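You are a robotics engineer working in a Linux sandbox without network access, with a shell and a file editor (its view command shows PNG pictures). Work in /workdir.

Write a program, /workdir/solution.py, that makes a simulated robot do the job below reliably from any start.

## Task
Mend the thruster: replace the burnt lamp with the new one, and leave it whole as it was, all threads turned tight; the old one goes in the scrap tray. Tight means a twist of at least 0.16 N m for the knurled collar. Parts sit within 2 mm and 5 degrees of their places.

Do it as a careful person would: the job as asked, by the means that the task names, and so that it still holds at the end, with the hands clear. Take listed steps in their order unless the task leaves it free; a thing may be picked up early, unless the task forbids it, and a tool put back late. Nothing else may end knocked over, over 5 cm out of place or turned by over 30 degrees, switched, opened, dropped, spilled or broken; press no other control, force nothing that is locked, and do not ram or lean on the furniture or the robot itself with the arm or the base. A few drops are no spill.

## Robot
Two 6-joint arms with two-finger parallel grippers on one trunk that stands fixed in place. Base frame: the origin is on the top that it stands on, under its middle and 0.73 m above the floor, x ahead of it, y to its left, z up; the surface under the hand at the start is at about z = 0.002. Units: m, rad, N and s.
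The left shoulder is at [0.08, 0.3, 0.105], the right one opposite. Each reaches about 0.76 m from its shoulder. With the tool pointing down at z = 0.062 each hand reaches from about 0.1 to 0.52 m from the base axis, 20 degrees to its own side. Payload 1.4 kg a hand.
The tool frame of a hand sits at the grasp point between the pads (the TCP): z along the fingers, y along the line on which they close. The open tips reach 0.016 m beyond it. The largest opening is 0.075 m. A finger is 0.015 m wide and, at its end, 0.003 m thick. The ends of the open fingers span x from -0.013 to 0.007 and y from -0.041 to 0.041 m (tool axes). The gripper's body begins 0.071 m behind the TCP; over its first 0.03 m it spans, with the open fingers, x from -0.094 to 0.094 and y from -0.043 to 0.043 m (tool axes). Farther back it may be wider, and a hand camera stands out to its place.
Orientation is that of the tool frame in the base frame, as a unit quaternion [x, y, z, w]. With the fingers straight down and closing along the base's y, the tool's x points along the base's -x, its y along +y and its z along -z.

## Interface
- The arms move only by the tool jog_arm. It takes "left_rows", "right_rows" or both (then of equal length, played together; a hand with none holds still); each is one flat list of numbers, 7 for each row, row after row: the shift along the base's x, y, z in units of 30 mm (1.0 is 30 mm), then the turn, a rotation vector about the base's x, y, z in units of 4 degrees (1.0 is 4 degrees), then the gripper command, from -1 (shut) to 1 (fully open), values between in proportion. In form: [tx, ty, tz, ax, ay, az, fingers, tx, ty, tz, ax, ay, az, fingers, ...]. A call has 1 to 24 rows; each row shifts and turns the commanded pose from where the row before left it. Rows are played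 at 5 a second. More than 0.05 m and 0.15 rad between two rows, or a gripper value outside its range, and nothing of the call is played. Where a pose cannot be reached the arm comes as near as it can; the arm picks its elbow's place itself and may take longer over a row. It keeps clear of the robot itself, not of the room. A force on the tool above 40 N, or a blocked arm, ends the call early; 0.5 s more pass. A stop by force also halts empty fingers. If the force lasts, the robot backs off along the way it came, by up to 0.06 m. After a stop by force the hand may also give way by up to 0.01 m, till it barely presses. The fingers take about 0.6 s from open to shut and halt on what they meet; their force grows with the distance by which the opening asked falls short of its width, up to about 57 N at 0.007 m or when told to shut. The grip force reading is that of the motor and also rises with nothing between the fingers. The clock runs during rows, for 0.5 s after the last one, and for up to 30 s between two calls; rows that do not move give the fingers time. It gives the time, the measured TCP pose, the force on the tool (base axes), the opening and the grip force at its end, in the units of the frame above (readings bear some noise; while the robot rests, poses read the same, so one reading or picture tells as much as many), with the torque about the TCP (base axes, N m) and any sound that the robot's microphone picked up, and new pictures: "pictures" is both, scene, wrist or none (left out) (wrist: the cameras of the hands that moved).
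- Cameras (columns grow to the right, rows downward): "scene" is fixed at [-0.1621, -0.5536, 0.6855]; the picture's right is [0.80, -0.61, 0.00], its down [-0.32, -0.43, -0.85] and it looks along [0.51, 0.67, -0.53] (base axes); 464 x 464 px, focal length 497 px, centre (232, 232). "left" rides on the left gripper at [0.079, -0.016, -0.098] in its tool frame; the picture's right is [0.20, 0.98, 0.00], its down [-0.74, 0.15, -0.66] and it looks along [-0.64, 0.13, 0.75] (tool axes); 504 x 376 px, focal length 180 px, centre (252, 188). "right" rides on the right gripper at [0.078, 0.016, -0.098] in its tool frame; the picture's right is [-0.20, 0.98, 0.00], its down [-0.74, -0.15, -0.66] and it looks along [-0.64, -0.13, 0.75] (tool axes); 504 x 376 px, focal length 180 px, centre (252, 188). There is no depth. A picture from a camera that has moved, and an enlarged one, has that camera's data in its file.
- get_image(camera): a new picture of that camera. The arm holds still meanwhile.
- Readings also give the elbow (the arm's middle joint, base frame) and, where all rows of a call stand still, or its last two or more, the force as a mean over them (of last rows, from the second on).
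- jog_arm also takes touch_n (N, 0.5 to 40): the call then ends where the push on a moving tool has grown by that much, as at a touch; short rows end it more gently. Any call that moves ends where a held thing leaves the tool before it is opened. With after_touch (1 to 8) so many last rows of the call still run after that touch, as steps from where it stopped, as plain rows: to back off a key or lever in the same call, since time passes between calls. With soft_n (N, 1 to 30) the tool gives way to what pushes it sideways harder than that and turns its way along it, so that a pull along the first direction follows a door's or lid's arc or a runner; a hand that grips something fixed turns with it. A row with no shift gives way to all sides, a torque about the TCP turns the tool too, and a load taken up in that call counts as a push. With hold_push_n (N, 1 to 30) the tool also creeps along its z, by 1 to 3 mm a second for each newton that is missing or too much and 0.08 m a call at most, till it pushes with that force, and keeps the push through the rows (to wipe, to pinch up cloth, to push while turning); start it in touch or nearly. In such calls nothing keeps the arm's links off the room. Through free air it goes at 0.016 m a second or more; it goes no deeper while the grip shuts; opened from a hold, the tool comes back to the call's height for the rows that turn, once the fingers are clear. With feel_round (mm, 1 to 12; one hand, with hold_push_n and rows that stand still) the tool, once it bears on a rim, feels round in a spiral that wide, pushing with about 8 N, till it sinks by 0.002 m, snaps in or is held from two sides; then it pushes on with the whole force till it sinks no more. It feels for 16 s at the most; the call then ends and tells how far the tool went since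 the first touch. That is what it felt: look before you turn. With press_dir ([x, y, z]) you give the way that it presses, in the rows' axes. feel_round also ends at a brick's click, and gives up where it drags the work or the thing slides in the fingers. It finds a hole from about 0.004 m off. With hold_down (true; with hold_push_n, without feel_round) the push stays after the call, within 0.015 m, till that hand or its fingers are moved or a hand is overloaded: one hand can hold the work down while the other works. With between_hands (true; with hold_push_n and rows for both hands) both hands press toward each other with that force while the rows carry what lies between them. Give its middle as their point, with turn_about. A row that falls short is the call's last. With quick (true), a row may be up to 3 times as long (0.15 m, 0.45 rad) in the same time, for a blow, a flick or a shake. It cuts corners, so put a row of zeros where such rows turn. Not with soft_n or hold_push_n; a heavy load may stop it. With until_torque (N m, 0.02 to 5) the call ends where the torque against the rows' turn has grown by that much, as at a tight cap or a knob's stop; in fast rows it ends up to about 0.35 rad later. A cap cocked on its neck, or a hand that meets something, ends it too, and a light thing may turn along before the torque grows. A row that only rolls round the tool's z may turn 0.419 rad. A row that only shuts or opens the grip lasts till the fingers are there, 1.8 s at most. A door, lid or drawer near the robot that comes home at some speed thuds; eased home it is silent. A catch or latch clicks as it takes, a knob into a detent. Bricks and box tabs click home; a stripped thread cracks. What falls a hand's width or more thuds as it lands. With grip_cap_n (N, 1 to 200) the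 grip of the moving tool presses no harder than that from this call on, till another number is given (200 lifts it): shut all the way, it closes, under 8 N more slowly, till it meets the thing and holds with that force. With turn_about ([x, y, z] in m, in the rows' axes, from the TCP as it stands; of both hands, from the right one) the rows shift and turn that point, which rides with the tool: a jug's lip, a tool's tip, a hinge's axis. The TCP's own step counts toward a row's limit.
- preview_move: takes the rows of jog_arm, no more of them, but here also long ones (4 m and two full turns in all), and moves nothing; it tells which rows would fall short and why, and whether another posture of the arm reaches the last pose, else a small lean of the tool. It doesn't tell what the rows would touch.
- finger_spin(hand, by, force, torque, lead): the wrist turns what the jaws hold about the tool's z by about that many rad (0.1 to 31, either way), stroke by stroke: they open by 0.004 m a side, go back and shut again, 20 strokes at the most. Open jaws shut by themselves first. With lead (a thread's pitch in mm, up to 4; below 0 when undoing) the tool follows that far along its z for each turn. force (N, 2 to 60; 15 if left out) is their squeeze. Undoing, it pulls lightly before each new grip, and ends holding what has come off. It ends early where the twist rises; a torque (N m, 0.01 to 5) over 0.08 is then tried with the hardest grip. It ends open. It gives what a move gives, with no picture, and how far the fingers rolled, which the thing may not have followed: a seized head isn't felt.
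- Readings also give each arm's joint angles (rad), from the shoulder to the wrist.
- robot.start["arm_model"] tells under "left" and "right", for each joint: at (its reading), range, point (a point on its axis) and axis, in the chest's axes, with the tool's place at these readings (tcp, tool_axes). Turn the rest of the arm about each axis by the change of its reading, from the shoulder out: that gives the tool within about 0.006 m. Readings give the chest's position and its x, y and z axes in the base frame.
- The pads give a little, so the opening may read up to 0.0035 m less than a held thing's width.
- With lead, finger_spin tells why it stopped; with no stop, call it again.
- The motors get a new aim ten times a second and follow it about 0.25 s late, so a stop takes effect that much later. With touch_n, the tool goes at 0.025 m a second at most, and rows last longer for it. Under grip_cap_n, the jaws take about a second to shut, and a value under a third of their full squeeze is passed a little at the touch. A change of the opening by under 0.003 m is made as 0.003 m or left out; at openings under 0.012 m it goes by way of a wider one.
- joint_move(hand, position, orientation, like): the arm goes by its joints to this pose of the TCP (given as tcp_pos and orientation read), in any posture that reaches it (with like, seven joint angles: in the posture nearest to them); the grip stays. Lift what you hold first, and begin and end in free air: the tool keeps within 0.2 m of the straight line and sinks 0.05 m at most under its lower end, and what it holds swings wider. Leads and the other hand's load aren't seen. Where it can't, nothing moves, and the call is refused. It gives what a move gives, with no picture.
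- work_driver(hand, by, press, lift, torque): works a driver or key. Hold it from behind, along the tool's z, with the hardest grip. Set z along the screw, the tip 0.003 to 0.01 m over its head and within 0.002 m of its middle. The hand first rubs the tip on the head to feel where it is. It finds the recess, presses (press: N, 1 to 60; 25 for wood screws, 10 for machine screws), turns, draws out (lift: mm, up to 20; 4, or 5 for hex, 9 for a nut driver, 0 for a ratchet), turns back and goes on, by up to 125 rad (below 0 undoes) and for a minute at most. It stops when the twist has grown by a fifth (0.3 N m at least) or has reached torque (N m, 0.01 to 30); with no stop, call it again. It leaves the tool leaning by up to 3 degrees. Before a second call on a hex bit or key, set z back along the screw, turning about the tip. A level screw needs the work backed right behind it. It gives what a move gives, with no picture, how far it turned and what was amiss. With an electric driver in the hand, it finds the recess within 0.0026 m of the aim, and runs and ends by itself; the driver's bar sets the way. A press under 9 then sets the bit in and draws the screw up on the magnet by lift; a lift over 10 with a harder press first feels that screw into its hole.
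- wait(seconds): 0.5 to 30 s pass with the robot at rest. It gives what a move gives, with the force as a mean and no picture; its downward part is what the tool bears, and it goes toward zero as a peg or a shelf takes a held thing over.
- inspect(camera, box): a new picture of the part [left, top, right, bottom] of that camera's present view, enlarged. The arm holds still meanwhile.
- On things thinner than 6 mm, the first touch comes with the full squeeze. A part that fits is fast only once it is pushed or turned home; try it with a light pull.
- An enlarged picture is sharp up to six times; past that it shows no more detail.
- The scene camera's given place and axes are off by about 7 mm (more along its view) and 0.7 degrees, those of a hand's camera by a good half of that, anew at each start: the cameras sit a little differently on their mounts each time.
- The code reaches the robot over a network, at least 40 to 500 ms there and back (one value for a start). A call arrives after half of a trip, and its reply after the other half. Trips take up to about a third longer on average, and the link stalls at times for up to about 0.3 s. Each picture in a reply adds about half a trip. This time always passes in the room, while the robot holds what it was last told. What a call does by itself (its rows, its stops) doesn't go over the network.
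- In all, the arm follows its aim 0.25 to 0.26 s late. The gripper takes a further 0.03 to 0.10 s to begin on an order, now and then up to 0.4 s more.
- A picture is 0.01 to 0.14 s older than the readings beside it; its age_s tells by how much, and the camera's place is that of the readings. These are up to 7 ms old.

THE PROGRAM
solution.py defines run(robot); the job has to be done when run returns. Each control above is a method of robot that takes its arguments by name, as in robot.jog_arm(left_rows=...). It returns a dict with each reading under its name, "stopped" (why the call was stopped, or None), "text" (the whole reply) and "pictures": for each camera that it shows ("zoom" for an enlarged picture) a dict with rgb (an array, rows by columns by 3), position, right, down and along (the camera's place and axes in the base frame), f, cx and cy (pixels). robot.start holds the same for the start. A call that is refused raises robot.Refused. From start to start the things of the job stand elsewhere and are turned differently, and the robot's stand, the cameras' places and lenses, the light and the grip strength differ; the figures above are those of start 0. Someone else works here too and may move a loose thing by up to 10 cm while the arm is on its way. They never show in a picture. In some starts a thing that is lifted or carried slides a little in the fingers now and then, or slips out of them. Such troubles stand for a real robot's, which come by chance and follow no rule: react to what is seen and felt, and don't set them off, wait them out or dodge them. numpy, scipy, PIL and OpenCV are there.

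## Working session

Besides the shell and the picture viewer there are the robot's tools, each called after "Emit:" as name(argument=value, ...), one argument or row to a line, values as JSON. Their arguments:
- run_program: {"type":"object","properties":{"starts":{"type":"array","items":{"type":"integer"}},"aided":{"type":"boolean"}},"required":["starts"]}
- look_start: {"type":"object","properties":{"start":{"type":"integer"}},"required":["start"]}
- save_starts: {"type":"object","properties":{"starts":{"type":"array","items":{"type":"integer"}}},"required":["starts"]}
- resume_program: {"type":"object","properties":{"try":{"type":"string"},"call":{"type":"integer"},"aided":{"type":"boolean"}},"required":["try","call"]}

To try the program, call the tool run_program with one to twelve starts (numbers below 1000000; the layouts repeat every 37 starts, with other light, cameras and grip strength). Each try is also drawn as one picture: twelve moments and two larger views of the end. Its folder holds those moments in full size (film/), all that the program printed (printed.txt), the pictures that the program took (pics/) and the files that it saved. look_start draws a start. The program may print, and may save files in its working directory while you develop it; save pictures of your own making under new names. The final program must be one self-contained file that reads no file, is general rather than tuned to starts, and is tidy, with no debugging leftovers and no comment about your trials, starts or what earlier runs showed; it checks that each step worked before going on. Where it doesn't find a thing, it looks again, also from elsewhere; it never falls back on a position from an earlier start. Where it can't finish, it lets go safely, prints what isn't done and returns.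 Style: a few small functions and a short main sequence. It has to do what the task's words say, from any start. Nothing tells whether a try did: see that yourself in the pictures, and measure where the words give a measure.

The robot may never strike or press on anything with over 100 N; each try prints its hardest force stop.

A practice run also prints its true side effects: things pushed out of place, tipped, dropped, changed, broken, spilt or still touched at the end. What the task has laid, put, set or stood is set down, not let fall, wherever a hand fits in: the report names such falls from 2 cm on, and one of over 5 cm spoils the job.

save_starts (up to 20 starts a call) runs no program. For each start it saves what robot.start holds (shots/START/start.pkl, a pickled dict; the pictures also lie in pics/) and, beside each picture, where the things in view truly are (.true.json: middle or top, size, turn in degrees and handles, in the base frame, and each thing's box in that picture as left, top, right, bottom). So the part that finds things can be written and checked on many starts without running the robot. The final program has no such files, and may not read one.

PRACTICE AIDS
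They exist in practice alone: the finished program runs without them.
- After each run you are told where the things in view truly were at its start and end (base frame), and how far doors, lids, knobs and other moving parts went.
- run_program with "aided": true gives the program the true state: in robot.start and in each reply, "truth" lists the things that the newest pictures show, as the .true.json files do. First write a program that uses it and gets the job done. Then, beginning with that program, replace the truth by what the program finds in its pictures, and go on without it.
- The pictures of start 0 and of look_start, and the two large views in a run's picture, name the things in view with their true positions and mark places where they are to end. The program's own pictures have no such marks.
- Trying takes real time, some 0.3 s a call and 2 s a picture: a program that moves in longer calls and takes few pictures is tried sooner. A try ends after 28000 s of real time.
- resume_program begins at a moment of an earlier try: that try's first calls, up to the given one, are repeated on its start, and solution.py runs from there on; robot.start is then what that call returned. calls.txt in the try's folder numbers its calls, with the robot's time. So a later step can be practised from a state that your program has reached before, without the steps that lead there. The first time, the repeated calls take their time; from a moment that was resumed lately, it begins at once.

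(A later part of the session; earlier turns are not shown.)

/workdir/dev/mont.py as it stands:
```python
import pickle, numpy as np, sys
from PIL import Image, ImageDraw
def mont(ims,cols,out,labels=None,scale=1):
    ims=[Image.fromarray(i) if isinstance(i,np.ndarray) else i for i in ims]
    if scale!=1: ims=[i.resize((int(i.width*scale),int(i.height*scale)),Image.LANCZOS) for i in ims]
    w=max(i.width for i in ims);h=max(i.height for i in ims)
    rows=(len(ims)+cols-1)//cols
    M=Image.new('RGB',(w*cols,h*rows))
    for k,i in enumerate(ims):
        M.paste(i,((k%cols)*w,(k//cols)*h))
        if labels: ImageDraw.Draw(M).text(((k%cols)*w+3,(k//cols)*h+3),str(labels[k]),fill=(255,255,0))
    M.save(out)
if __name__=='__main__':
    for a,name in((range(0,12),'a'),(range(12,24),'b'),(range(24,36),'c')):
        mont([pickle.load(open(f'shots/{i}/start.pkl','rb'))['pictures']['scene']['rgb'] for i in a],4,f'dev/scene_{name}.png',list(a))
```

Emit:
run_program(
  starts=[293,295,297,299,301,303,305,308,313,314,320,324],
  aided=false,
)

```text
start 293: the program ran to its end; ended at 1269 s after 807 calls; force stops 0; side effects: none; picture: runs/064_start293/film.png
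truly, at the start (base frame, m): thruster body middle [0.33, 0.188, 0.058], turned -88.0 degrees; lamp middle [0.235, 0.212, 0.012], turned 162.0 degrees; thruster dome middle [0.33, 0.188, 0.132], turned -88.0 degrees; knurled collar middle [0.33, 0.188, 0.114], turned -88.0 degrees; scrap top [0.25, 0.333, 0.006], turned -90.0 degrees; landing leg middle [0.391, -0.213, 0.044], turned 180.0 degrees; landing leg middle [0.391, -0.169, 0.044], turned -180.0 degrees; moon base middle [0.32, -0.362, 0.037], turned -90.0 degrees; landing leg middle [0.391, -0.125, 0.044], turned -180.0 degrees; scrap tray middle [0.25, 0.333, 0.013], turned -90.0 degrees; leaflet middle [0.596, 0.248, 0.133], turned -91.0 degrees; orange fuel tank middle [0.29, -0.152, 0.024], turned -90.0 degrees; leaflet middle [0.594, -0.392, 0.133], turned -90.0 degrees; orange fuel tank middle [0.22, -0.212, 0.024], turned -90.0 degrees; landing leg middle [0.391, -0.081, 0.044], turned -180.0 degrees; white fuel tank middle [0.23, -0.087, 0.024], turned -90.0 degrees
truly, at the end (base frame, m): thruster body middle [0.331, 0.189, 0.058], turned -93.0 degrees; thruster dome middle [0.331, 0.189, 0.132], turned -69.0 degrees; knurled collar middle [0.331, 0.189, 0.114], turned -46.0 degrees; burnt lamp middle [0.254, 0.33, 0.016], turned -101.0 degrees; scrap top [0.25, 0.333, 0.006], turned -90.0 degrees; landing leg middle [0.391, -0.213, 0.044], turned 180.0 degrees; landing leg middle [0.391, -0.169, 0.044], turned -180.0 degrees; moon base middle [0.32, -0.362, 0.037], turned -90.0 degrees; landing leg middle [0.391, -0.125, 0.044], turned -180.0 degrees; orange fuel tank middle [0.29, -0.152, 0.024], turned -90.0 degrees; leaflet middle [0.594, -0.392, 0.133], turned -90.0 degrees; orange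 fuel tank middle [0.22, -0.212, 0.024], turned -90.0 degrees; landing leg middle [0.391, -0.081, 0.044], turned -180.0 degrees; scrap tray middle [0.25, 0.333, 0.013], turned -90.0 degrees; white fuel tank middle [0.23, -0.087, 0.024], turned -90.0 degrees; leaflet middle [0.596, 0.248, 0.133], turned -91.0 degrees
Once more for the collar: it needs a better grip.
Once more for the collar: it has moved.
Once more for the collar: it slipped out of the fingers.

start 295: the program ran to its end; ended at 879 s after 708 calls; force stops 0; side effects: none; picture: runs/064_start295/film.png
truly, at the start (base frame, m): thruster body middle [0.442, 0.238, 0.058], turned -140.0 degrees; lamp middle [0.3, 0.097, 0.012], turned -47.0 degrees; thruster dome middle [0.442, 0.238, 0.132], turned -141.0 degrees; knurled collar middle [0.442, 0.238, 0.114], turned -140.0 degrees; scrap top [0.3, 0.333, 0.006], turned -90.0 degrees; landing leg middle [0.441, -0.213, 0.044], turned 180.0 degrees; moon base middle [0.37, -0.362, 0.037], turned -90.0 degrees; white fuel tank middle [0.34, -0.212, 0.024], turned -90.0 degrees; landing leg middle [0.441, -0.169, 0.044], turned -180.0 degrees; scrap tray middle [0.3, 0.333, 0.013], turned -90.0 degrees; orange fuel tank middle [0.27, -0.212, 0.024], turned -90.0 degrees; orange fuel tank middle [0.34, -0.152, 0.024], turned -90.0 degrees; landing leg middle [0.441, -0.125, 0.044], turned -180.0 degrees; landing leg middle [0.441, -0.081, 0.044], turned -180.0 degrees; leaflet middle [0.637, 0.232, 0.133], turned -89.0 degrees; leaflet middle [0.644, -0.392, 0.133], turned -90.0 degrees
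truly, at the end (base frame, m): thruster body middle [0.441, 0.239, 0.058], turned -143.0 degrees; thruster dome middle [0.441, 0.239, 0.132], turned -153.0 degrees; knurled collar middle [0.441, 0.239, 0.114], turned -90.0 degrees; burnt lamp middle [0.303, 0.334, 0.016], turned -124.0 degrees; scrap top [0.3, 0.333, 0.006], turned -90.0 degrees; landing leg middle [0.441, -0.213, 0.044], turned 180.0 degrees; moon base middle [0.37, -0.362, 0.037], turned -90.0 degrees; white fuel tank middle [0.34, -0.212, 0.024], turned -90.0 degrees; landing leg middle [0.441, -0.169, 0.044], turned -180.0 degrees; orange fuel tank middle [0.27, -0.212, 0.024], turned -90.0 degrees; orange fuel tank middle [0.34, -0.152, 0.024], turned -90.0 degrees; landing leg middle [0.441, -0.125, 0.044], turned -180.0 degrees; landing leg middle [0.441, -0.081, 0.044], turned -180.0 degrees; leaflet middle [0.637, 0.232, 0.133], turned -89.0 degrees; leaflet middle [0.644, -0.392, 0.133], turned -90.0 degrees; scrap tray middle [0.3, 0.333, 0.013], turned -90.0 degrees

start 297: the program ran to its end; ended at 958 s after 720 calls; force stops 0; side effects: none; picture: runs/064_start297/film.png
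truly, at the start (base frame, m): thruster body middle [0.427, 0.294, 0.058], turned -86.0 degrees; lamp middle [0.5, 0.148, 0.012], turned 115.0 degrees; thruster dome middle [0.427, 0.294, 0.132], turned -86.0 degrees; knurled collar middle [0.427, 0.294, 0.114], turned -86.0 degrees; scrap top [0.217, 0.087, 0.006], turned -150.0 degrees; landing leg middle [0.441, -0.213, 0.044], turned 180.0 degrees; moon base middle [0.37, -0.362, 0.037], turned -90.0 degrees; white fuel tank middle [0.34, -0.212, 0.024], turned -90.0 degrees; landing leg middle [0.441, -0.169, 0.044], turned -180.0 degrees; orange fuel tank middle [0.27, -0.212, 0.024], turned -90.0 degrees; orange fuel tank middle [0.34, -0.152, 0.024], turned -90.0 degrees; landing leg middle [0.441, -0.125, 0.044], turned -180.0 degrees; landing leg middle [0.441, -0.081, 0.044], turned -180.0 degrees; leaflet middle [0.64, 0.236, 0.133], turned -90.0 degrees; white fuel tank middle [0.28, -0.087, 0.024], turned -90.0 degrees; leaflet middle [0.644, -0.392, 0.133], turned -90.0 degrees
truly, at the end (base frame, m): thruster body middle [0.426, 0.295, 0.058], turned -88.0 degrees; thruster dome middle [0.426, 0.295, 0.132], turned -91.0 degrees; knurled collar middle [0.426, 0.295, 0.114], turned -38.0 degrees; burnt lamp middle [0.22, 0.085, 0.016], turned -138.0 degrees; scrap top [0.217, 0.087, 0.006], turned -150.0 degrees; landing leg middle [0.441, -0.213, 0.044], turned 180.0 degrees; moon base middle [0.37, -0.362, 0.037], turned -90.0 degrees; white fuel tank middle [0.34, -0.212, 0.024], turned -90.0 degrees; landing leg middle [0.441, -0.169, 0.044], turned -180.0 degrees; orange fuel tank middle [0.27, -0.212, 0.024], turned -90.0 degrees; orange fuel tank middle [0.34, -0.152, 0.024], turned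 -90.0 degrees; landing leg middle [0.441, -0.125, 0.044], turned -180.0 degrees; landing leg middle [0.441, -0.081, 0.044], turned -180.0 degrees; leaflet middle [0.64, 0.236, 0.133], turned -90.0 degrees; white fuel tank middle [0.28, -0.087, 0.024], turned -90.0 degrees; leaflet middle [0.644, -0.392, 0.133], turned -90.0 degrees

start 299: the program ran to its end; ended at 844 s after 750 calls; force stops 0; side effects: none; picture: runs/064_start299/film.png
truly, at the start (base frame, m): thruster body middle [0.427, 0.184, 0.058], turned -88.0 degrees; lamp middle [0.303, 0.16, 0.012], turned -78.0 degrees; thruster dome middle [0.427, 0.184, 0.132], turned -88.0 degrees; knurled collar middle [0.427, 0.184, 0.114], turned -88.0 degrees; scrap top [0.3, 0.333, 0.006], turned -90.0 degrees; landing leg middle [0.441, -0.213, 0.044], turned 180.0 degrees; moon base middle [0.37, -0.362, 0.037], turned -90.0 degrees; white fuel tank middle [0.34, -0.212, 0.024], turned -90.0 degrees; scrap tray middle [0.3, 0.333, 0.013], turned -90.0 degrees; landing leg middle [0.441, -0.169, 0.044], turned -180.0 degrees; orange fuel tank middle [0.27, -0.212, 0.024], turned -90.0 degrees; orange fuel tank middle [0.34, -0.152, 0.024], turned -90.0 degrees; landing leg middle [0.441, -0.125, 0.044], turned -180.0 degrees; landing leg middle [0.441, -0.081, 0.044], turned -180.0 degrees; leaflet middle [0.644, 0.233, 0.133], turned -90.0 degrees; white fuel tank middle [0.28, -0.087, 0.024], turned -90.0 degrees
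truly, at the end (base frame, m): thruster body middle [0.427, 0.184, 0.058], turned -93.0 degrees; thruster dome middle [0.427, 0.184, 0.132], turned -93.0 degrees; knurled collar middle [0.427, 0.184, 0.114], turned -39.0 degrees; burnt lamp middle [0.302, 0.335, 0.016], turned -63.0 degrees; scrap top [0.3, 0.333, 0.006], turned -90.0 degrees; landing leg middle [0.441, -0.213, 0.044], turned 180.0 degrees; moon base middle [0.37, -0.362, 0.037], turned -90.0 degrees; white fuel tank middle [0.34, -0.212, 0.024], turned -90.0 degrees; landing leg middle [0.441, -0.169, 0.044], turned -180.0 degrees; orange fuel tank middle [0.27, -0.212, 0.024], turned -90.0 degrees; orange fuel tank middle [0.34, -0.152, 0.024], turned -90.0 degrees; landing leg middle [0.441, -0.125, 0.044], turned -180.0 degrees; landing leg middle [0.441, -0.081, 0.044], turned -180.0 degrees; leaflet middle [0.644, 0.233, 0.133], turned -90.0 degrees; white fuel tank middle [0.28, -0.087, 0.024], turned -90.0 degrees; leaflet middle [0.644, -0.392, 0.133], turned -90.0 degrees

start 301: the program ran to its end; ended at 976 s after 718 calls; force stops 0; side effects: none; picture: runs/064_start301/film.png
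truly, at the start (base frame, m): thruster body middle [0.407, 0.135, 0.058], turned -120.0 degrees; lamp middle [0.274, 0.268, 0.012], turned -159.0 degrees; thruster dome middle [0.407, 0.135, 0.132], turned -120.0 degrees; knurled collar middle [0.407, 0.135, 0.114], turned -120.0 degrees; scrap top [0.233, 0.076, 0.006], turned -4.0 degrees; landing leg middle [0.441, -0.213, 0.044], turned 180.0 degrees; moon base middle [0.37, -0.362, 0.037], turned -90.0 degrees; white fuel tank middle [0.34, -0.212, 0.024], turned -90.0 degrees; landing leg middle [0.441, -0.169, 0.044], turned -180.0 degrees; orange fuel tank middle [0.27, -0.212, 0.024], turned -90.0 degrees; orange fuel tank middle [0.34, -0.152, 0.024], turned -90.0 degrees; landing leg middle [0.441, -0.125, 0.044], turned -180.0 degrees; landing leg middle [0.441, -0.081, 0.044], turned -180.0 degrees; leaflet middle [0.64, 0.235, 0.133], turned -90.0 degrees; white fuel tank middle [0.28, -0.087, 0.024], turned -90.0 degrees; leaflet middle [0.644, -0.392, 0.133], turned -90.0 degrees
truly, at the end (base frame, m): thruster body middle [0.407, 0.136, 0.058], turned -123.0 degrees; thruster dome middle [0.407, 0.136, 0.132], turned -131.0 degrees; knurled collar middle [0.407, 0.136, 0.114], turned -64.0 degrees; burnt lamp middle [0.238, 0.073, 0.016], turned -149.0 degrees; scrap top [0.233, 0.076, 0.006], turned -4.0 degrees; landing leg middle [0.441, -0.213, 0.044], turned 180.0 degrees; moon base middle [0.37, -0.362, 0.037], turned -90.0 degrees; white fuel tank middle [0.34, -0.212, 0.024], turned -90.0 degrees; landing leg middle [0.441, -0.169, 0.044], turned -180.0 degrees; orange fuel tank middle [0.27, -0.212, 0.024], turned -90.0 degrees; orange fuel tank middle [0.34, -0.152, 0.024], turned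 -90.0 degrees; landing leg middle [0.441, -0.125, 0.044], turned -180.0 degrees; landing leg middle [0.441, -0.081, 0.044], turned -180.0 degrees; leaflet middle [0.644, -0.392, 0.133], turned -90.0 degrees; white fuel tank middle [0.28, -0.087, 0.024], turned -90.0 degrees; engine bell middle [0.27, -0.517, 0.017], turned -90.0 degrees

start 303: the program ran to its end; ended at 903 s after 757 calls; force stops 0; side effects: none; picture: runs/064_start303/film.png
truly, at the start (base frame, m): thruster body middle [0.386, 0.143, 0.058], turned -79.0 degrees; lamp middle [0.374, -0.027, 0.012], turned -99.0 degrees; thruster dome middle [0.386, 0.143, 0.132], turned -79.0 degrees; knurled collar middle [0.386, 0.143, 0.114], turned -79.0 degrees; scrap top [0.3, 0.283, 0.006], turned -90.0 degrees; landing leg middle [0.441, -0.263, 0.044], turned 180.0 degrees; landing leg middle [0.441, -0.219, 0.044], turned -180.0 degrees; white fuel tank middle [0.34, -0.262, 0.024], turned -90.0 degrees; scrap tray middle [0.3, 0.283, 0.013], turned -90.0 degrees; landing leg middle [0.441, -0.175, 0.044], turned -180.0 degrees; orange fuel tank middle [0.34, -0.202, 0.024], turned -90.0 degrees; moon base middle [0.37, -0.412, 0.037], turned -90.0 degrees; orange fuel tank middle [0.27, -0.262, 0.024], turned -90.0 degrees; landing leg middle [0.441, -0.131, 0.044], turned -180.0 degrees; white fuel tank middle [0.28, -0.137, 0.024], turned -90.0 degrees; leaflet middle [0.643, 0.21, 0.133], turned -90.0 degrees
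truly, at the end (base frame, m): thruster body middle [0.384, 0.146, 0.058], turned -87.0 degrees; thruster dome middle [0.384, 0.145, 0.132], turned -87.0 degrees; knurled collar middle [0.384, 0.146, 0.114], turned -20.0 degrees; burnt lamp middle [0.303, 0.285, 0.016], turned -57.0 degrees; scrap top [0.3, 0.283, 0.006], turned -90.0 degrees; landing leg middle [0.441, -0.263, 0.044], turned 180.0 degrees; landing leg middle [0.441, -0.219, 0.044], turned -180.0 degrees; white fuel tank middle [0.34, -0.262, 0.024], turned -90.0 degrees; landing leg middle [0.441, -0.175, 0.044], turned -180.0 degrees; orange fuel tank middle [0.34, -0.202, 0.024], turned -90.0 degrees; moon base middle [0.37, -0.412, 0.037], turned -90.0 degrees; orange fuel tank middle [0.27, -0.262, 0.024], turned -90.0 degrees; landing leg middle [0.441, -0.131, 0.044], turned -180.0 degrees; white fuel tank middle [0.28, -0.137, 0.024], turned -90.0 degrees; scrap tray middle [0.3, 0.283, 0.013], turned -90.0 degrees; leaflet middle [0.644, -0.442, 0.133], turned -90.0 degrees
Once more for the collar: it slipped out of the fingers.

start 305: the program ran to its end; ended at 934 s after 712 calls; force stops 0; side effects: none; picture: runs/064_start305/film.png
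truly, at the start (base frame, m): thruster body middle [0.244, 0.156, 0.058], turned -97.0 degrees; lamp middle [0.214, 0.022, 0.012], turned 139.0 degrees; thruster dome middle [0.244, 0.156, 0.132], turned -97.0 degrees; knurled collar middle [0.244, 0.156, 0.114], turned -97.0 degrees; scrap top [0.364, 0.203, 0.006], turned 70.0 degrees; landing leg middle [0.391, -0.263, 0.044], turned 180.0 degrees; landing leg middle [0.391, -0.219, 0.044], turned -180.0 degrees; landing leg middle [0.391, -0.175, 0.044], turned -180.0 degrees; scrap tray middle [0.364, 0.203, 0.013], turned 70.0 degrees; white fuel tank middle [0.29, -0.262, 0.024], turned -90.0 degrees; moon base middle [0.32, -0.412, 0.037], turned -90.0 degrees; landing leg middle [0.391, -0.131, 0.044], turned -180.0 degrees; leaflet middle [0.588, 0.188, 0.133], turned -89.0 degrees; leaflet middle [0.594, -0.442, 0.133], turned -90.0 degrees; white fuel tank middle [0.23, -0.137, 0.024], turned -90.0 degrees
truly, at the end (base frame, m): thruster body middle [0.243, 0.158, 0.058], turned -102.0 degrees; thruster dome middle [0.243, 0.158, 0.132], turned -102.0 degrees; knurled collar middle [0.243, 0.158, 0.114], turned -48.0 degrees; burnt lamp middle [0.368, 0.204, 0.016], turned -91.0 degrees; scrap top [0.364, 0.203, 0.006], turned 70.0 degrees; landing leg middle [0.391, -0.263, 0.044], turned 180.0 degrees; landing leg middle [0.391, -0.219, 0.044], turned -180.0 degrees; landing leg middle [0.391, -0.175, 0.044], turned -180.0 degrees; white fuel tank middle [0.29, -0.262, 0.024], turned -90.0 degrees; moon base middle [0.32, -0.412, 0.037], turned -90.0 degrees; landing leg middle [0.391, -0.131, 0.044], turned -180.0 degrees; leaflet middle [0.594, -0.442, 0.133], turned -90.0 degrees; scrap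 tray middle [0.364, 0.203, 0.013], turned 70.0 degrees; white fuel tank middle [0.23, -0.137, 0.024], turned -90.0 degrees; leaflet middle [0.588, 0.188, 0.133], turned -89.0 degrees

start 308: the program ran to its end; ended at 765 s after 660 calls; force stops 0; side effects: none; picture: runs/064_start308/film.png
truly, at the start (base frame, m): thruster body middle [0.297, 0.188, 0.058], turned -100.0 degrees; lamp middle [0.318, 0.089, 0.012], turned -91.0 degrees; thruster dome middle [0.297, 0.188, 0.132], turned -100.0 degrees; knurled collar middle [0.297, 0.188, 0.114], turned -100.0 degrees; scrap top [0.311, 0.001, 0.006], turned 94.0 degrees; landing leg middle [0.441, -0.263, 0.044], turned 180.0 degrees; landing leg middle [0.441, -0.219, 0.044], turned -180.0 degrees; white fuel tank middle [0.34, -0.262, 0.024], turned -90.0 degrees; landing leg middle [0.441, -0.175, 0.044], turned -180.0 degrees; orange fuel tank middle [0.34, -0.202, 0.024], turned -90.0 degrees; moon base middle [0.37, -0.412, 0.037], turned -90.0 degrees; orange fuel tank middle [0.27, -0.262, 0.024], turned -90.0 degrees; landing leg middle [0.441, -0.131, 0.044], turned -180.0 degrees; white fuel tank middle [0.28, -0.137, 0.024], turned -90.0 degrees; leaflet middle [0.636, 0.178, 0.133], turned -90.0 degrees; leaflet middle [0.644, -0.442, 0.133], turned -90.0 degrees
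truly, at the end (base frame, m): thruster body middle [0.295, 0.188, 0.058], turned -101.0 degrees; thruster dome middle [0.296, 0.188, 0.132], turned -103.0 degrees; knurled collar middle [0.295, 0.188, 0.114], turned -49.0 degrees; burnt lamp middle [0.314, -0.004, 0.016], turned -123.0 degrees; scrap top [0.311, 0.001, 0.006], turned 94.0 degrees; landing leg middle [0.441, -0.263, 0.044], turned 180.0 degrees; landing leg middle [0.441, -0.219, 0.044], turned -180.0 degrees; white fuel tank middle [0.34, -0.262, 0.024], turned -90.0 degrees; landing leg middle [0.441, -0.175, 0.044], turned -180.0 degrees; orange fuel tank middle [0.34, -0.202, 0.024], turned -90.0 degrees; moon base middle [0.37, -0.412, 0.037], turned -90.0 degrees; orange fuel tank middle [0.27, -0.262, 0.024], turned -90.0 degrees; landing leg middle [0.441, -0.131, 0.044], turned -180.0 degrees; white fuel tank middle [0.28, -0.137, 0.024], turned -90.0 degrees; leaflet middle [0.644, -0.442, 0.133], turned -90.0 degrees; scrap tray middle [0.311, 0.001, 0.013], turned 94.0 degrees

start 313: the program ran to its end; ended at 840 s after 680 calls; force stops 0; side effects: none; picture: runs/064_start313/film.png
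truly, at the start (base frame, m): thruster body middle [0.219, 0.165, 0.058], turned -100.0 degrees; lamp middle [0.386, 0.304, 0.012], turned -105.0 degrees; thruster dome middle [0.219, 0.165, 0.132], turned -100.0 degrees; knurled collar middle [0.219, 0.165, 0.114], turned -100.0 degrees; scrap top [0.2, 0.383, 0.006], turned -90.0 degrees; leaflet middle [0.544, 0.285, 0.133], turned -90.0 degrees; leaflet middle [0.544, -0.342, 0.133], turned -90.0 degrees; landing leg middle [0.341, -0.163, 0.044], turned 180.0 degrees; moon base middle [0.27, -0.312, 0.037], turned -90.0 degrees; landing leg middle [0.341, -0.119, 0.044], turned -180.0 degrees; landing leg middle [0.341, -0.075, 0.044], turned -180.0 degrees; scrap tray middle [0.2, 0.383, 0.013], turned -90.0 degrees; orange fuel tank middle [0.24, -0.102, 0.024], turned -90.0 degrees; landing leg middle [0.341, -0.031, 0.044], turned -180.0 degrees; orange fuel tank middle [0.17, -0.162, 0.024], turned -90.0 degrees; white fuel tank middle [0.18, -0.037, 0.024], turned -90.0 degrees
truly, at the end (base frame, m): thruster body middle [0.22, 0.166, 0.058], turned -103.0 degrees; thruster dome middle [0.219, 0.166, 0.132], turned -88.0 degrees; knurled collar middle [0.22, 0.166, 0.114], turned -37.0 degrees; burnt lamp middle [0.202, 0.383, 0.016], turned -84.0 degrees; scrap top [0.2, 0.383, 0.006], turned -90.0 degrees; leaflet middle [0.544, -0.342, 0.133], turned -90.0 degrees; landing leg middle [0.341, -0.163, 0.044], turned 180.0 degrees; moon base middle [0.27, -0.312, 0.037], turned -90.0 degrees; landing leg middle [0.341, -0.119, 0.044], turned -180.0 degrees; landing leg middle [0.341, -0.075, 0.044], turned -180.0 degrees; orange fuel tank middle [0.24, -0.102, 0.024], turned -90.0 degrees; landing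 leg middle [0.341, -0.031, 0.044], turned -180.0 degrees; orange fuel tank middle [0.17, -0.162, 0.024], turned -90.0 degrees; white fuel tank middle [0.18, -0.037, 0.024], turned -90.0 degrees; scrap tray middle [0.2, 0.383, 0.013], turned -90.0 degrees; leaflet middle [0.544, 0.285, 0.133], turned -90.0 degrees
Once more for the new lamp: it has moved.

start 314: the program ran to its end; ended at 839 s after 727 calls; force stops 0; side effects: none; picture: runs/064_start314/film.png
truly, at the start (base frame, m): thruster body middle [0.436, 0.153, 0.058], turned -115.0 degrees; lamp middle [0.261, 0.107, 0.012], turned 26.0 degrees; thruster dome middle [0.436, 0.153, 0.132], turned -115.0 degrees; knurled collar middle [0.436, 0.153, 0.114], turned -115.0 degrees; scrap top [0.271, 0.199, 0.006], turned 11.0 degrees; landing leg middle [0.441, -0.213, 0.044], turned 180.0 degrees; moon base middle [0.37, -0.362, 0.037], turned -90.0 degrees; white fuel tank middle [0.34, -0.212, 0.024], turned -90.0 degrees; landing leg middle [0.441, -0.169, 0.044], turned -180.0 degrees; orange fuel tank middle [0.34, -0.152, 0.024], turned -90.0 degrees; scrap tray middle [0.271, 0.199, 0.013], turned 11.0 degrees; landing leg middle [0.441, -0.125, 0.044], turned -180.0 degrees; landing leg middle [0.441, -0.081, 0.044], turned -180.0 degrees; leaflet middle [0.644, 0.233, 0.133], turned -90.0 degrees; white fuel tank middle [0.28, -0.087, 0.024], turned -90.0 degrees; leaflet middle [0.644, -0.392, 0.133], turned -90.0 degrees
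truly, at the end (base frame, m): thruster body middle [0.431, 0.151, 0.058], turned -110.0 degrees; thruster dome middle [0.431, 0.151, 0.132], turned -122.0 degrees; knurled collar middle [0.431, 0.151, 0.114], turned -57.0 degrees; burnt lamp middle [0.274, 0.199, 0.016], turned -114.0 degrees; scrap top [0.271, 0.199, 0.006], turned 11.0 degrees; landing leg middle [0.441, -0.213, 0.044], turned 180.0 degrees; moon base middle [0.37, -0.362, 0.037], turned -90.0 degrees; white fuel tank middle [0.34, -0.212, 0.024], turned -90.0 degrees; landing leg middle [0.441, -0.169, 0.044], turned -180.0 degrees; orange fuel tank middle [0.34, -0.152, 0.024], turned -90.0 degrees; landing leg middle [0.441, -0.125, 0.044], turned -180.0 degrees; landing leg middle [0.441, -0.081, 0.044], turned -180.0 degrees; leaflet middle [0.644, 0.233, 0.133], turned -90.0 degrees; white fuel tank middle [0.28, -0.087, 0.024], turned -90.0 degrees; scrap tray middle [0.271, 0.199, 0.013], turned 11.0 degrees; leaflet middle [0.644, -0.392, 0.133], turned -90.0 degrees
Once more for the new lamp: it has moved.

start 320: the program ran to its end; ended at 856 s after 663 calls; force stops 0; side effects: none; picture: runs/064_start320/film.png
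truly, at the start (base frame, m): thruster body middle [0.314, 0.198, 0.058], turned -105.0 degrees; lamp middle [0.404, 0.184, 0.012], turned 155.0 degrees; thruster dome middle [0.314, 0.198, 0.132], turned -105.0 degrees; knurled collar middle [0.314, 0.198, 0.114], turned -105.0 degrees; scrap top [0.3, 0.383, 0.006], turned -90.0 degrees; moon base middle [0.37, -0.312, 0.037], turned -90.0 degrees; landing leg middle [0.441, -0.163, 0.044], turned 180.0 degrees; scrap tray middle [0.3, 0.383, 0.013], turned -90.0 degrees; white fuel tank middle [0.34, -0.162, 0.024], turned -90.0 degrees; landing leg middle [0.441, -0.119, 0.044], turned -180.0 degrees; orange fuel tank middle [0.34, -0.102, 0.024], turned -90.0 degrees; landing leg middle [0.441, -0.075, 0.044], turned -180.0 degrees; leaflet middle [0.639, 0.298, 0.133], turned -90.0 degrees; engine bell middle [0.27, -0.467, 0.017], turned -90.0 degrees; leaflet middle [0.644, -0.342, 0.133], turned -90.0 degrees; landing leg middle [0.441, -0.031, 0.044], turned -180.0 degrees
truly, at the end (base frame, m): thruster body middle [0.304, 0.194, 0.058], turned -99.0 degrees; thruster dome middle [0.304, 0.194, 0.132], turned -77.0 degrees; knurled collar middle [0.304, 0.194, 0.114], turned -62.0 degrees; burnt lamp middle [0.303, 0.386, 0.016], turned -52.0 degrees; scrap top [0.3, 0.383, 0.006], turned -90.0 degrees; moon base middle [0.37, -0.312, 0.037], turned -90.0 degrees; landing leg middle [0.441, -0.163, 0.044], turned 180.0 degrees; white fuel tank middle [0.34, -0.162, 0.024], turned -90.0 degrees; landing leg middle [0.441, -0.119, 0.044], turned -180.0 degrees; orange fuel tank middle [0.34, -0.102, 0.024], turned -90.0 degrees; landing leg middle [0.441, -0.075, 0.044], turned -180.0 degrees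; engine bell middle [0.27, -0.467, 0.017], turned -90.0 degrees; leaflet middle [0.644, -0.342, 0.133], turned -90.0 degrees; landing leg middle [0.441, -0.031, 0.044], turned -180.0 degrees; scrap tray middle [0.3, 0.383, 0.013], turned -90.0 degrees; white fuel tank middle [0.28, -0.037, 0.024], turned -90.0 degrees
Once more for the new lamp: it has moved.

start 324: the program ran to its end; ended at 1136 s after 867 calls; force stops 0; side effects: none; picture: runs/064_start324/film.png
truly, at the start (base frame, m): thruster body middle [0.358, 0.058, 0.058], turned -44.0 degrees; lamp middle [0.246, 0.048, 0.012], turned 119.0 degrees; thruster dome middle [0.358, 0.058, 0.132], turned -44.0 degrees; knurled collar middle [0.358, 0.058, 0.114], turned -44.0 degrees; scrap top [0.3, 0.283, 0.006], turned -90.0 degrees; landing leg middle [0.441, -0.263, 0.044], turned 180.0 degrees; landing leg middle [0.441, -0.219, 0.044], turned -180.0 degrees; white fuel tank middle [0.34, -0.262, 0.024], turned -90.0 degrees; scrap tray middle [0.3, 0.283, 0.013], turned -90.0 degrees; orange fuel tank middle [0.34, -0.202, 0.024], turned -90.0 degrees; landing leg middle [0.441, -0.175, 0.044], turned -180.0 degrees; moon base middle [0.37, -0.412, 0.037], turned -90.0 degrees; orange fuel tank middle [0.27, -0.262, 0.024], turned -90.0 degrees; landing leg middle [0.441, -0.131, 0.044], turned -180.0 degrees; leaflet middle [0.644, 0.177, 0.133], turned -90.0 degrees; leaflet middle [0.644, -0.442, 0.133], turned -90.0 degrees
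truly, at the end (base frame, m): thruster body middle [0.358, 0.058, 0.058], turned -44.0 degrees; thruster dome middle [0.358, 0.058, 0.132], turned -53.0 degrees; knurled collar middle [0.358, 0.058, 0.114], turned -118.0 degrees; burnt lamp middle [0.304, 0.285, 0.016], turned -6.0 degrees; scrap top [0.3, 0.283, 0.006], turned -90.0 degrees; landing leg middle [0.441, -0.263, 0.044], turned 180.0 degrees; landing leg middle [0.441, -0.219, 0.044], turned -180.0 degrees; white fuel tank middle [0.34, -0.262, 0.024], turned -90.0 degrees; orange fuel tank middle [0.34, -0.202, 0.024], turned -90.0 degrees; landing leg middle [0.441, -0.175, 0.044], turned -180.0 degrees; moon base middle [0.37, -0.412, 0.037], turned -90.0 degrees; orange fuel tank middle [0.27, -0.262, 0.024], turned -90.0 degrees; landing leg middle [0.441, -0.131, 0.044], turned -180.0 degrees; leaflet middle [0.644, -0.442, 0.133], turned -90.0 degrees; scrap tray middle [0.3, 0.283, 0.013], turned -90.0 degrees; leaflet middle [0.644, 0.177, 0.133], turned -90.0 degrees
Once more for the collar: it needs a better grip.
Once more for the collar: it has moved.
Once more for the collar: it needs a better grip.
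```

```bash
cd /workdir && python3 - <<'E'
import glob,sys,json
sys.path.insert(0,'dev')
from mont import *
n=lambda p:int(p.split('/')[-1].split('_')[0])
ims=[];labs=[]
for d,lo,hi in(('324',505,790),('293',510,720)):
    P=sorted(glob.glob(f'runs/064_start{d}/pics/*_zoom.png'),key=n)
    S=[p for p in P if lo<=n(p)<=hi][:40]
    S+= [None]*(-len(S)%10)
    ims+=[Image.open(p).convert('RGB') if p else Image.new('RGB',(504,376)) for p in S]; labs+=[f'{d} {n(p)}' if p else '' for p in S]
mont(ims,10,'dev/m2.png',labs,0.38)
E
tail -32 runs/064_start324/calls.txt | tr '\n' ';'
```

```text
836 1098.0 s jog_arm;837 1099.0 s jog_arm;838 1100.0 s jog_arm;839 1101.7 s jog_arm;840 1105.8 s jog_arm;841 1106.0 s get_image;842 1106.7 s inspect;843 1108.5 s jog_arm;844 1110.6 s jog_arm;845 1111.5 s jog_arm;846 1112.6 s jog_arm;847 1113.5 s jog_arm;848 1114.4 s jog_arm;849 1115.3 s jog_arm;850 1116.2 s jog_arm;851 1117.4 s jog_arm;852 1118.4 s jog_arm;853 1119.3 s jog_arm;854 1120.2 s jog_arm;855 1121.2 s jog_arm;856 1122.1 s jog_arm;857 1123.1 s jog_arm;858 1124.0 s jog_arm;859 1124.9 s jog_arm;860 1125.8 s jog_arm;861 1126.8 s jog_arm;862 1127.7 s jog_arm;863 1129.4 s jog_arm;864 1131.7 s jog_arm;865 1133.4 s jog_arm;866 1135.0 s jog_arm;867 1136.1 s jog_arm;
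```

View /workdir/dev/m2.png

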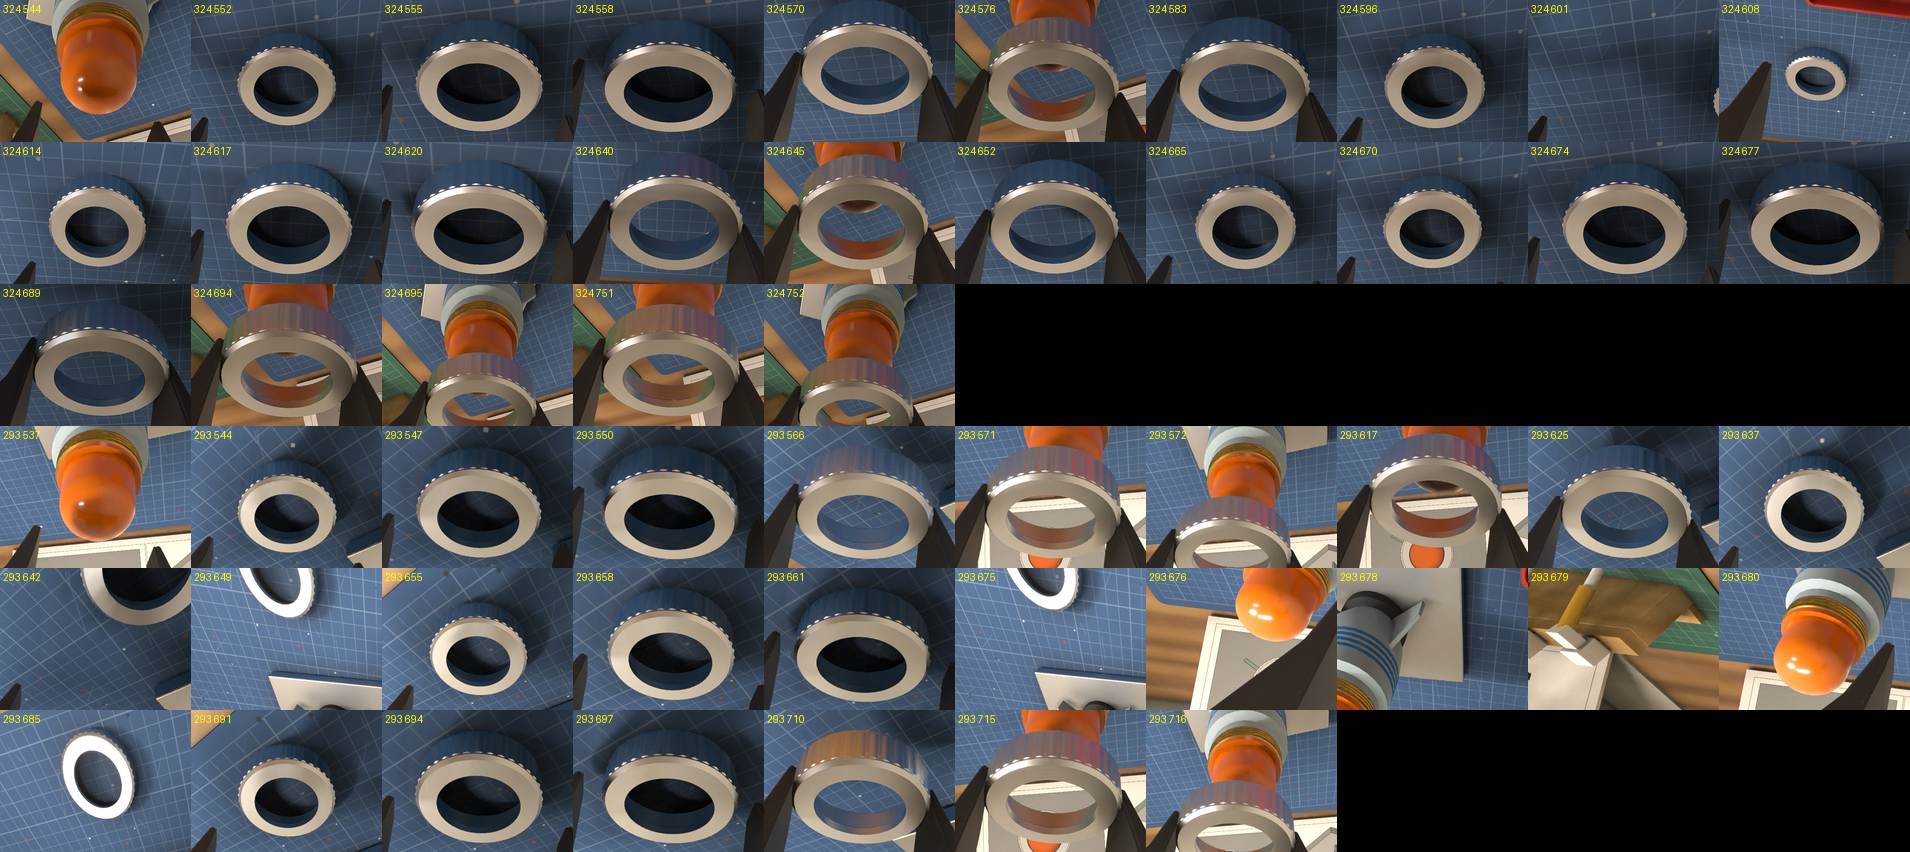

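```bash
cd /workdir; md5sum solution.py dev/prog_064.py; wc solution.py; ls; ls dev | head -100; cat dev/fin.py
```

```text
e78fc36486585b264261b549caa4b139  solution.py
e78fc36486585b264261b549caa4b139  dev/prog_064.py
 1237  7903 61924 solution.py
dev
pics
runs
shots
solution.py
start0
__pycache__
ab.py
act.py
bg.py
chg.py
chg2.py
col.py
core.py
dbg.py
draw.py
exp_ins.py
exp_prev.py
eyes.pkl
eyes.py
fin.py
grid.py
hd.py
kin.py
lib0.py
m.png
m2.png
meas.py
mont.py
off.py
off2.py
off3.py
ph.py
pm.py
prog.py
prog_027.py
prog_028.py
prog_032.py
prog_040.py
prog_042.py
prog_046.py
prog_049.py
prog_051.py
prog_055.py
prog_057.py
prog_058.py
prog_059.py
prog_064.py
rf.py
scene_a.png
scene_b.png
scene_c.png
see.py
sf.py
sf2.py
sh.sh
sl.py
stub.py
survey.py
t1.py
t10.py
t11.py
t12.py
t13.py
t14.py
t15.py
t16.py
t17.py
t18.py
t19.py
t2.py
t20.py
t21.py
t22.py
t23.py
t24.py
t25.py
t26.py
t27.py
t28.py
t29.py
t3.py
t30.py
t31.py
t32.py
t33.py
t34.py
t35.py
t36.py
t4.py
t5.py
t6.py
t7.py
t8.py
t9.py
tips.py
tp.py
tr.py
views.pkl
wrap.py
"""the last close-up of the thruster in each of the final visits (lamp in, cage on, collar tight)"""
import sys,glob,json,numpy as np; sys.path.insert(0,'/workdir/dev')
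from mont import *
ims=[];labs=[]
for d in sorted(glob.glob(f'/workdir/runs/{sys.argv[1]}*')):
    Z=sorted(glob.glob(d+'/pics/*_zoom.json'),key=lambda p:int(p.split('/')[-1].split('_')[0])); pts=[]
    for z in Z:
        j=json.load(open(z)); ray=np.array(j['along'])+(252-j['cx'])/j['f']*np.array(j['right'])+(188-j['cy'])/j['f']*np.array(j['down'])
        p=np.array(j['position']); pts.append((p+ray*(0.125-p[2])/ray[2])[:2] if p[2]>.19 else np.array([9,9]))
    pts=np.array(pts); near=np.linalg.norm(pts-pts[-1],axis=1)<.035
    ends=[i for i in range(len(Z)) if near[i] and (i==len(Z)-1 or not near[i+1])]
    for i in (ends[-4],ends[-3],ends[-1]):
        ims.append(Image.open(Z[i][:-4]+'png').convert('RGB')); labs.append(d.split('start')[-1]+' #'+Z[i].split('/')[-1][:3])
mont(ims,9,'/workdir/dev/m.png',labs,0.4)
```

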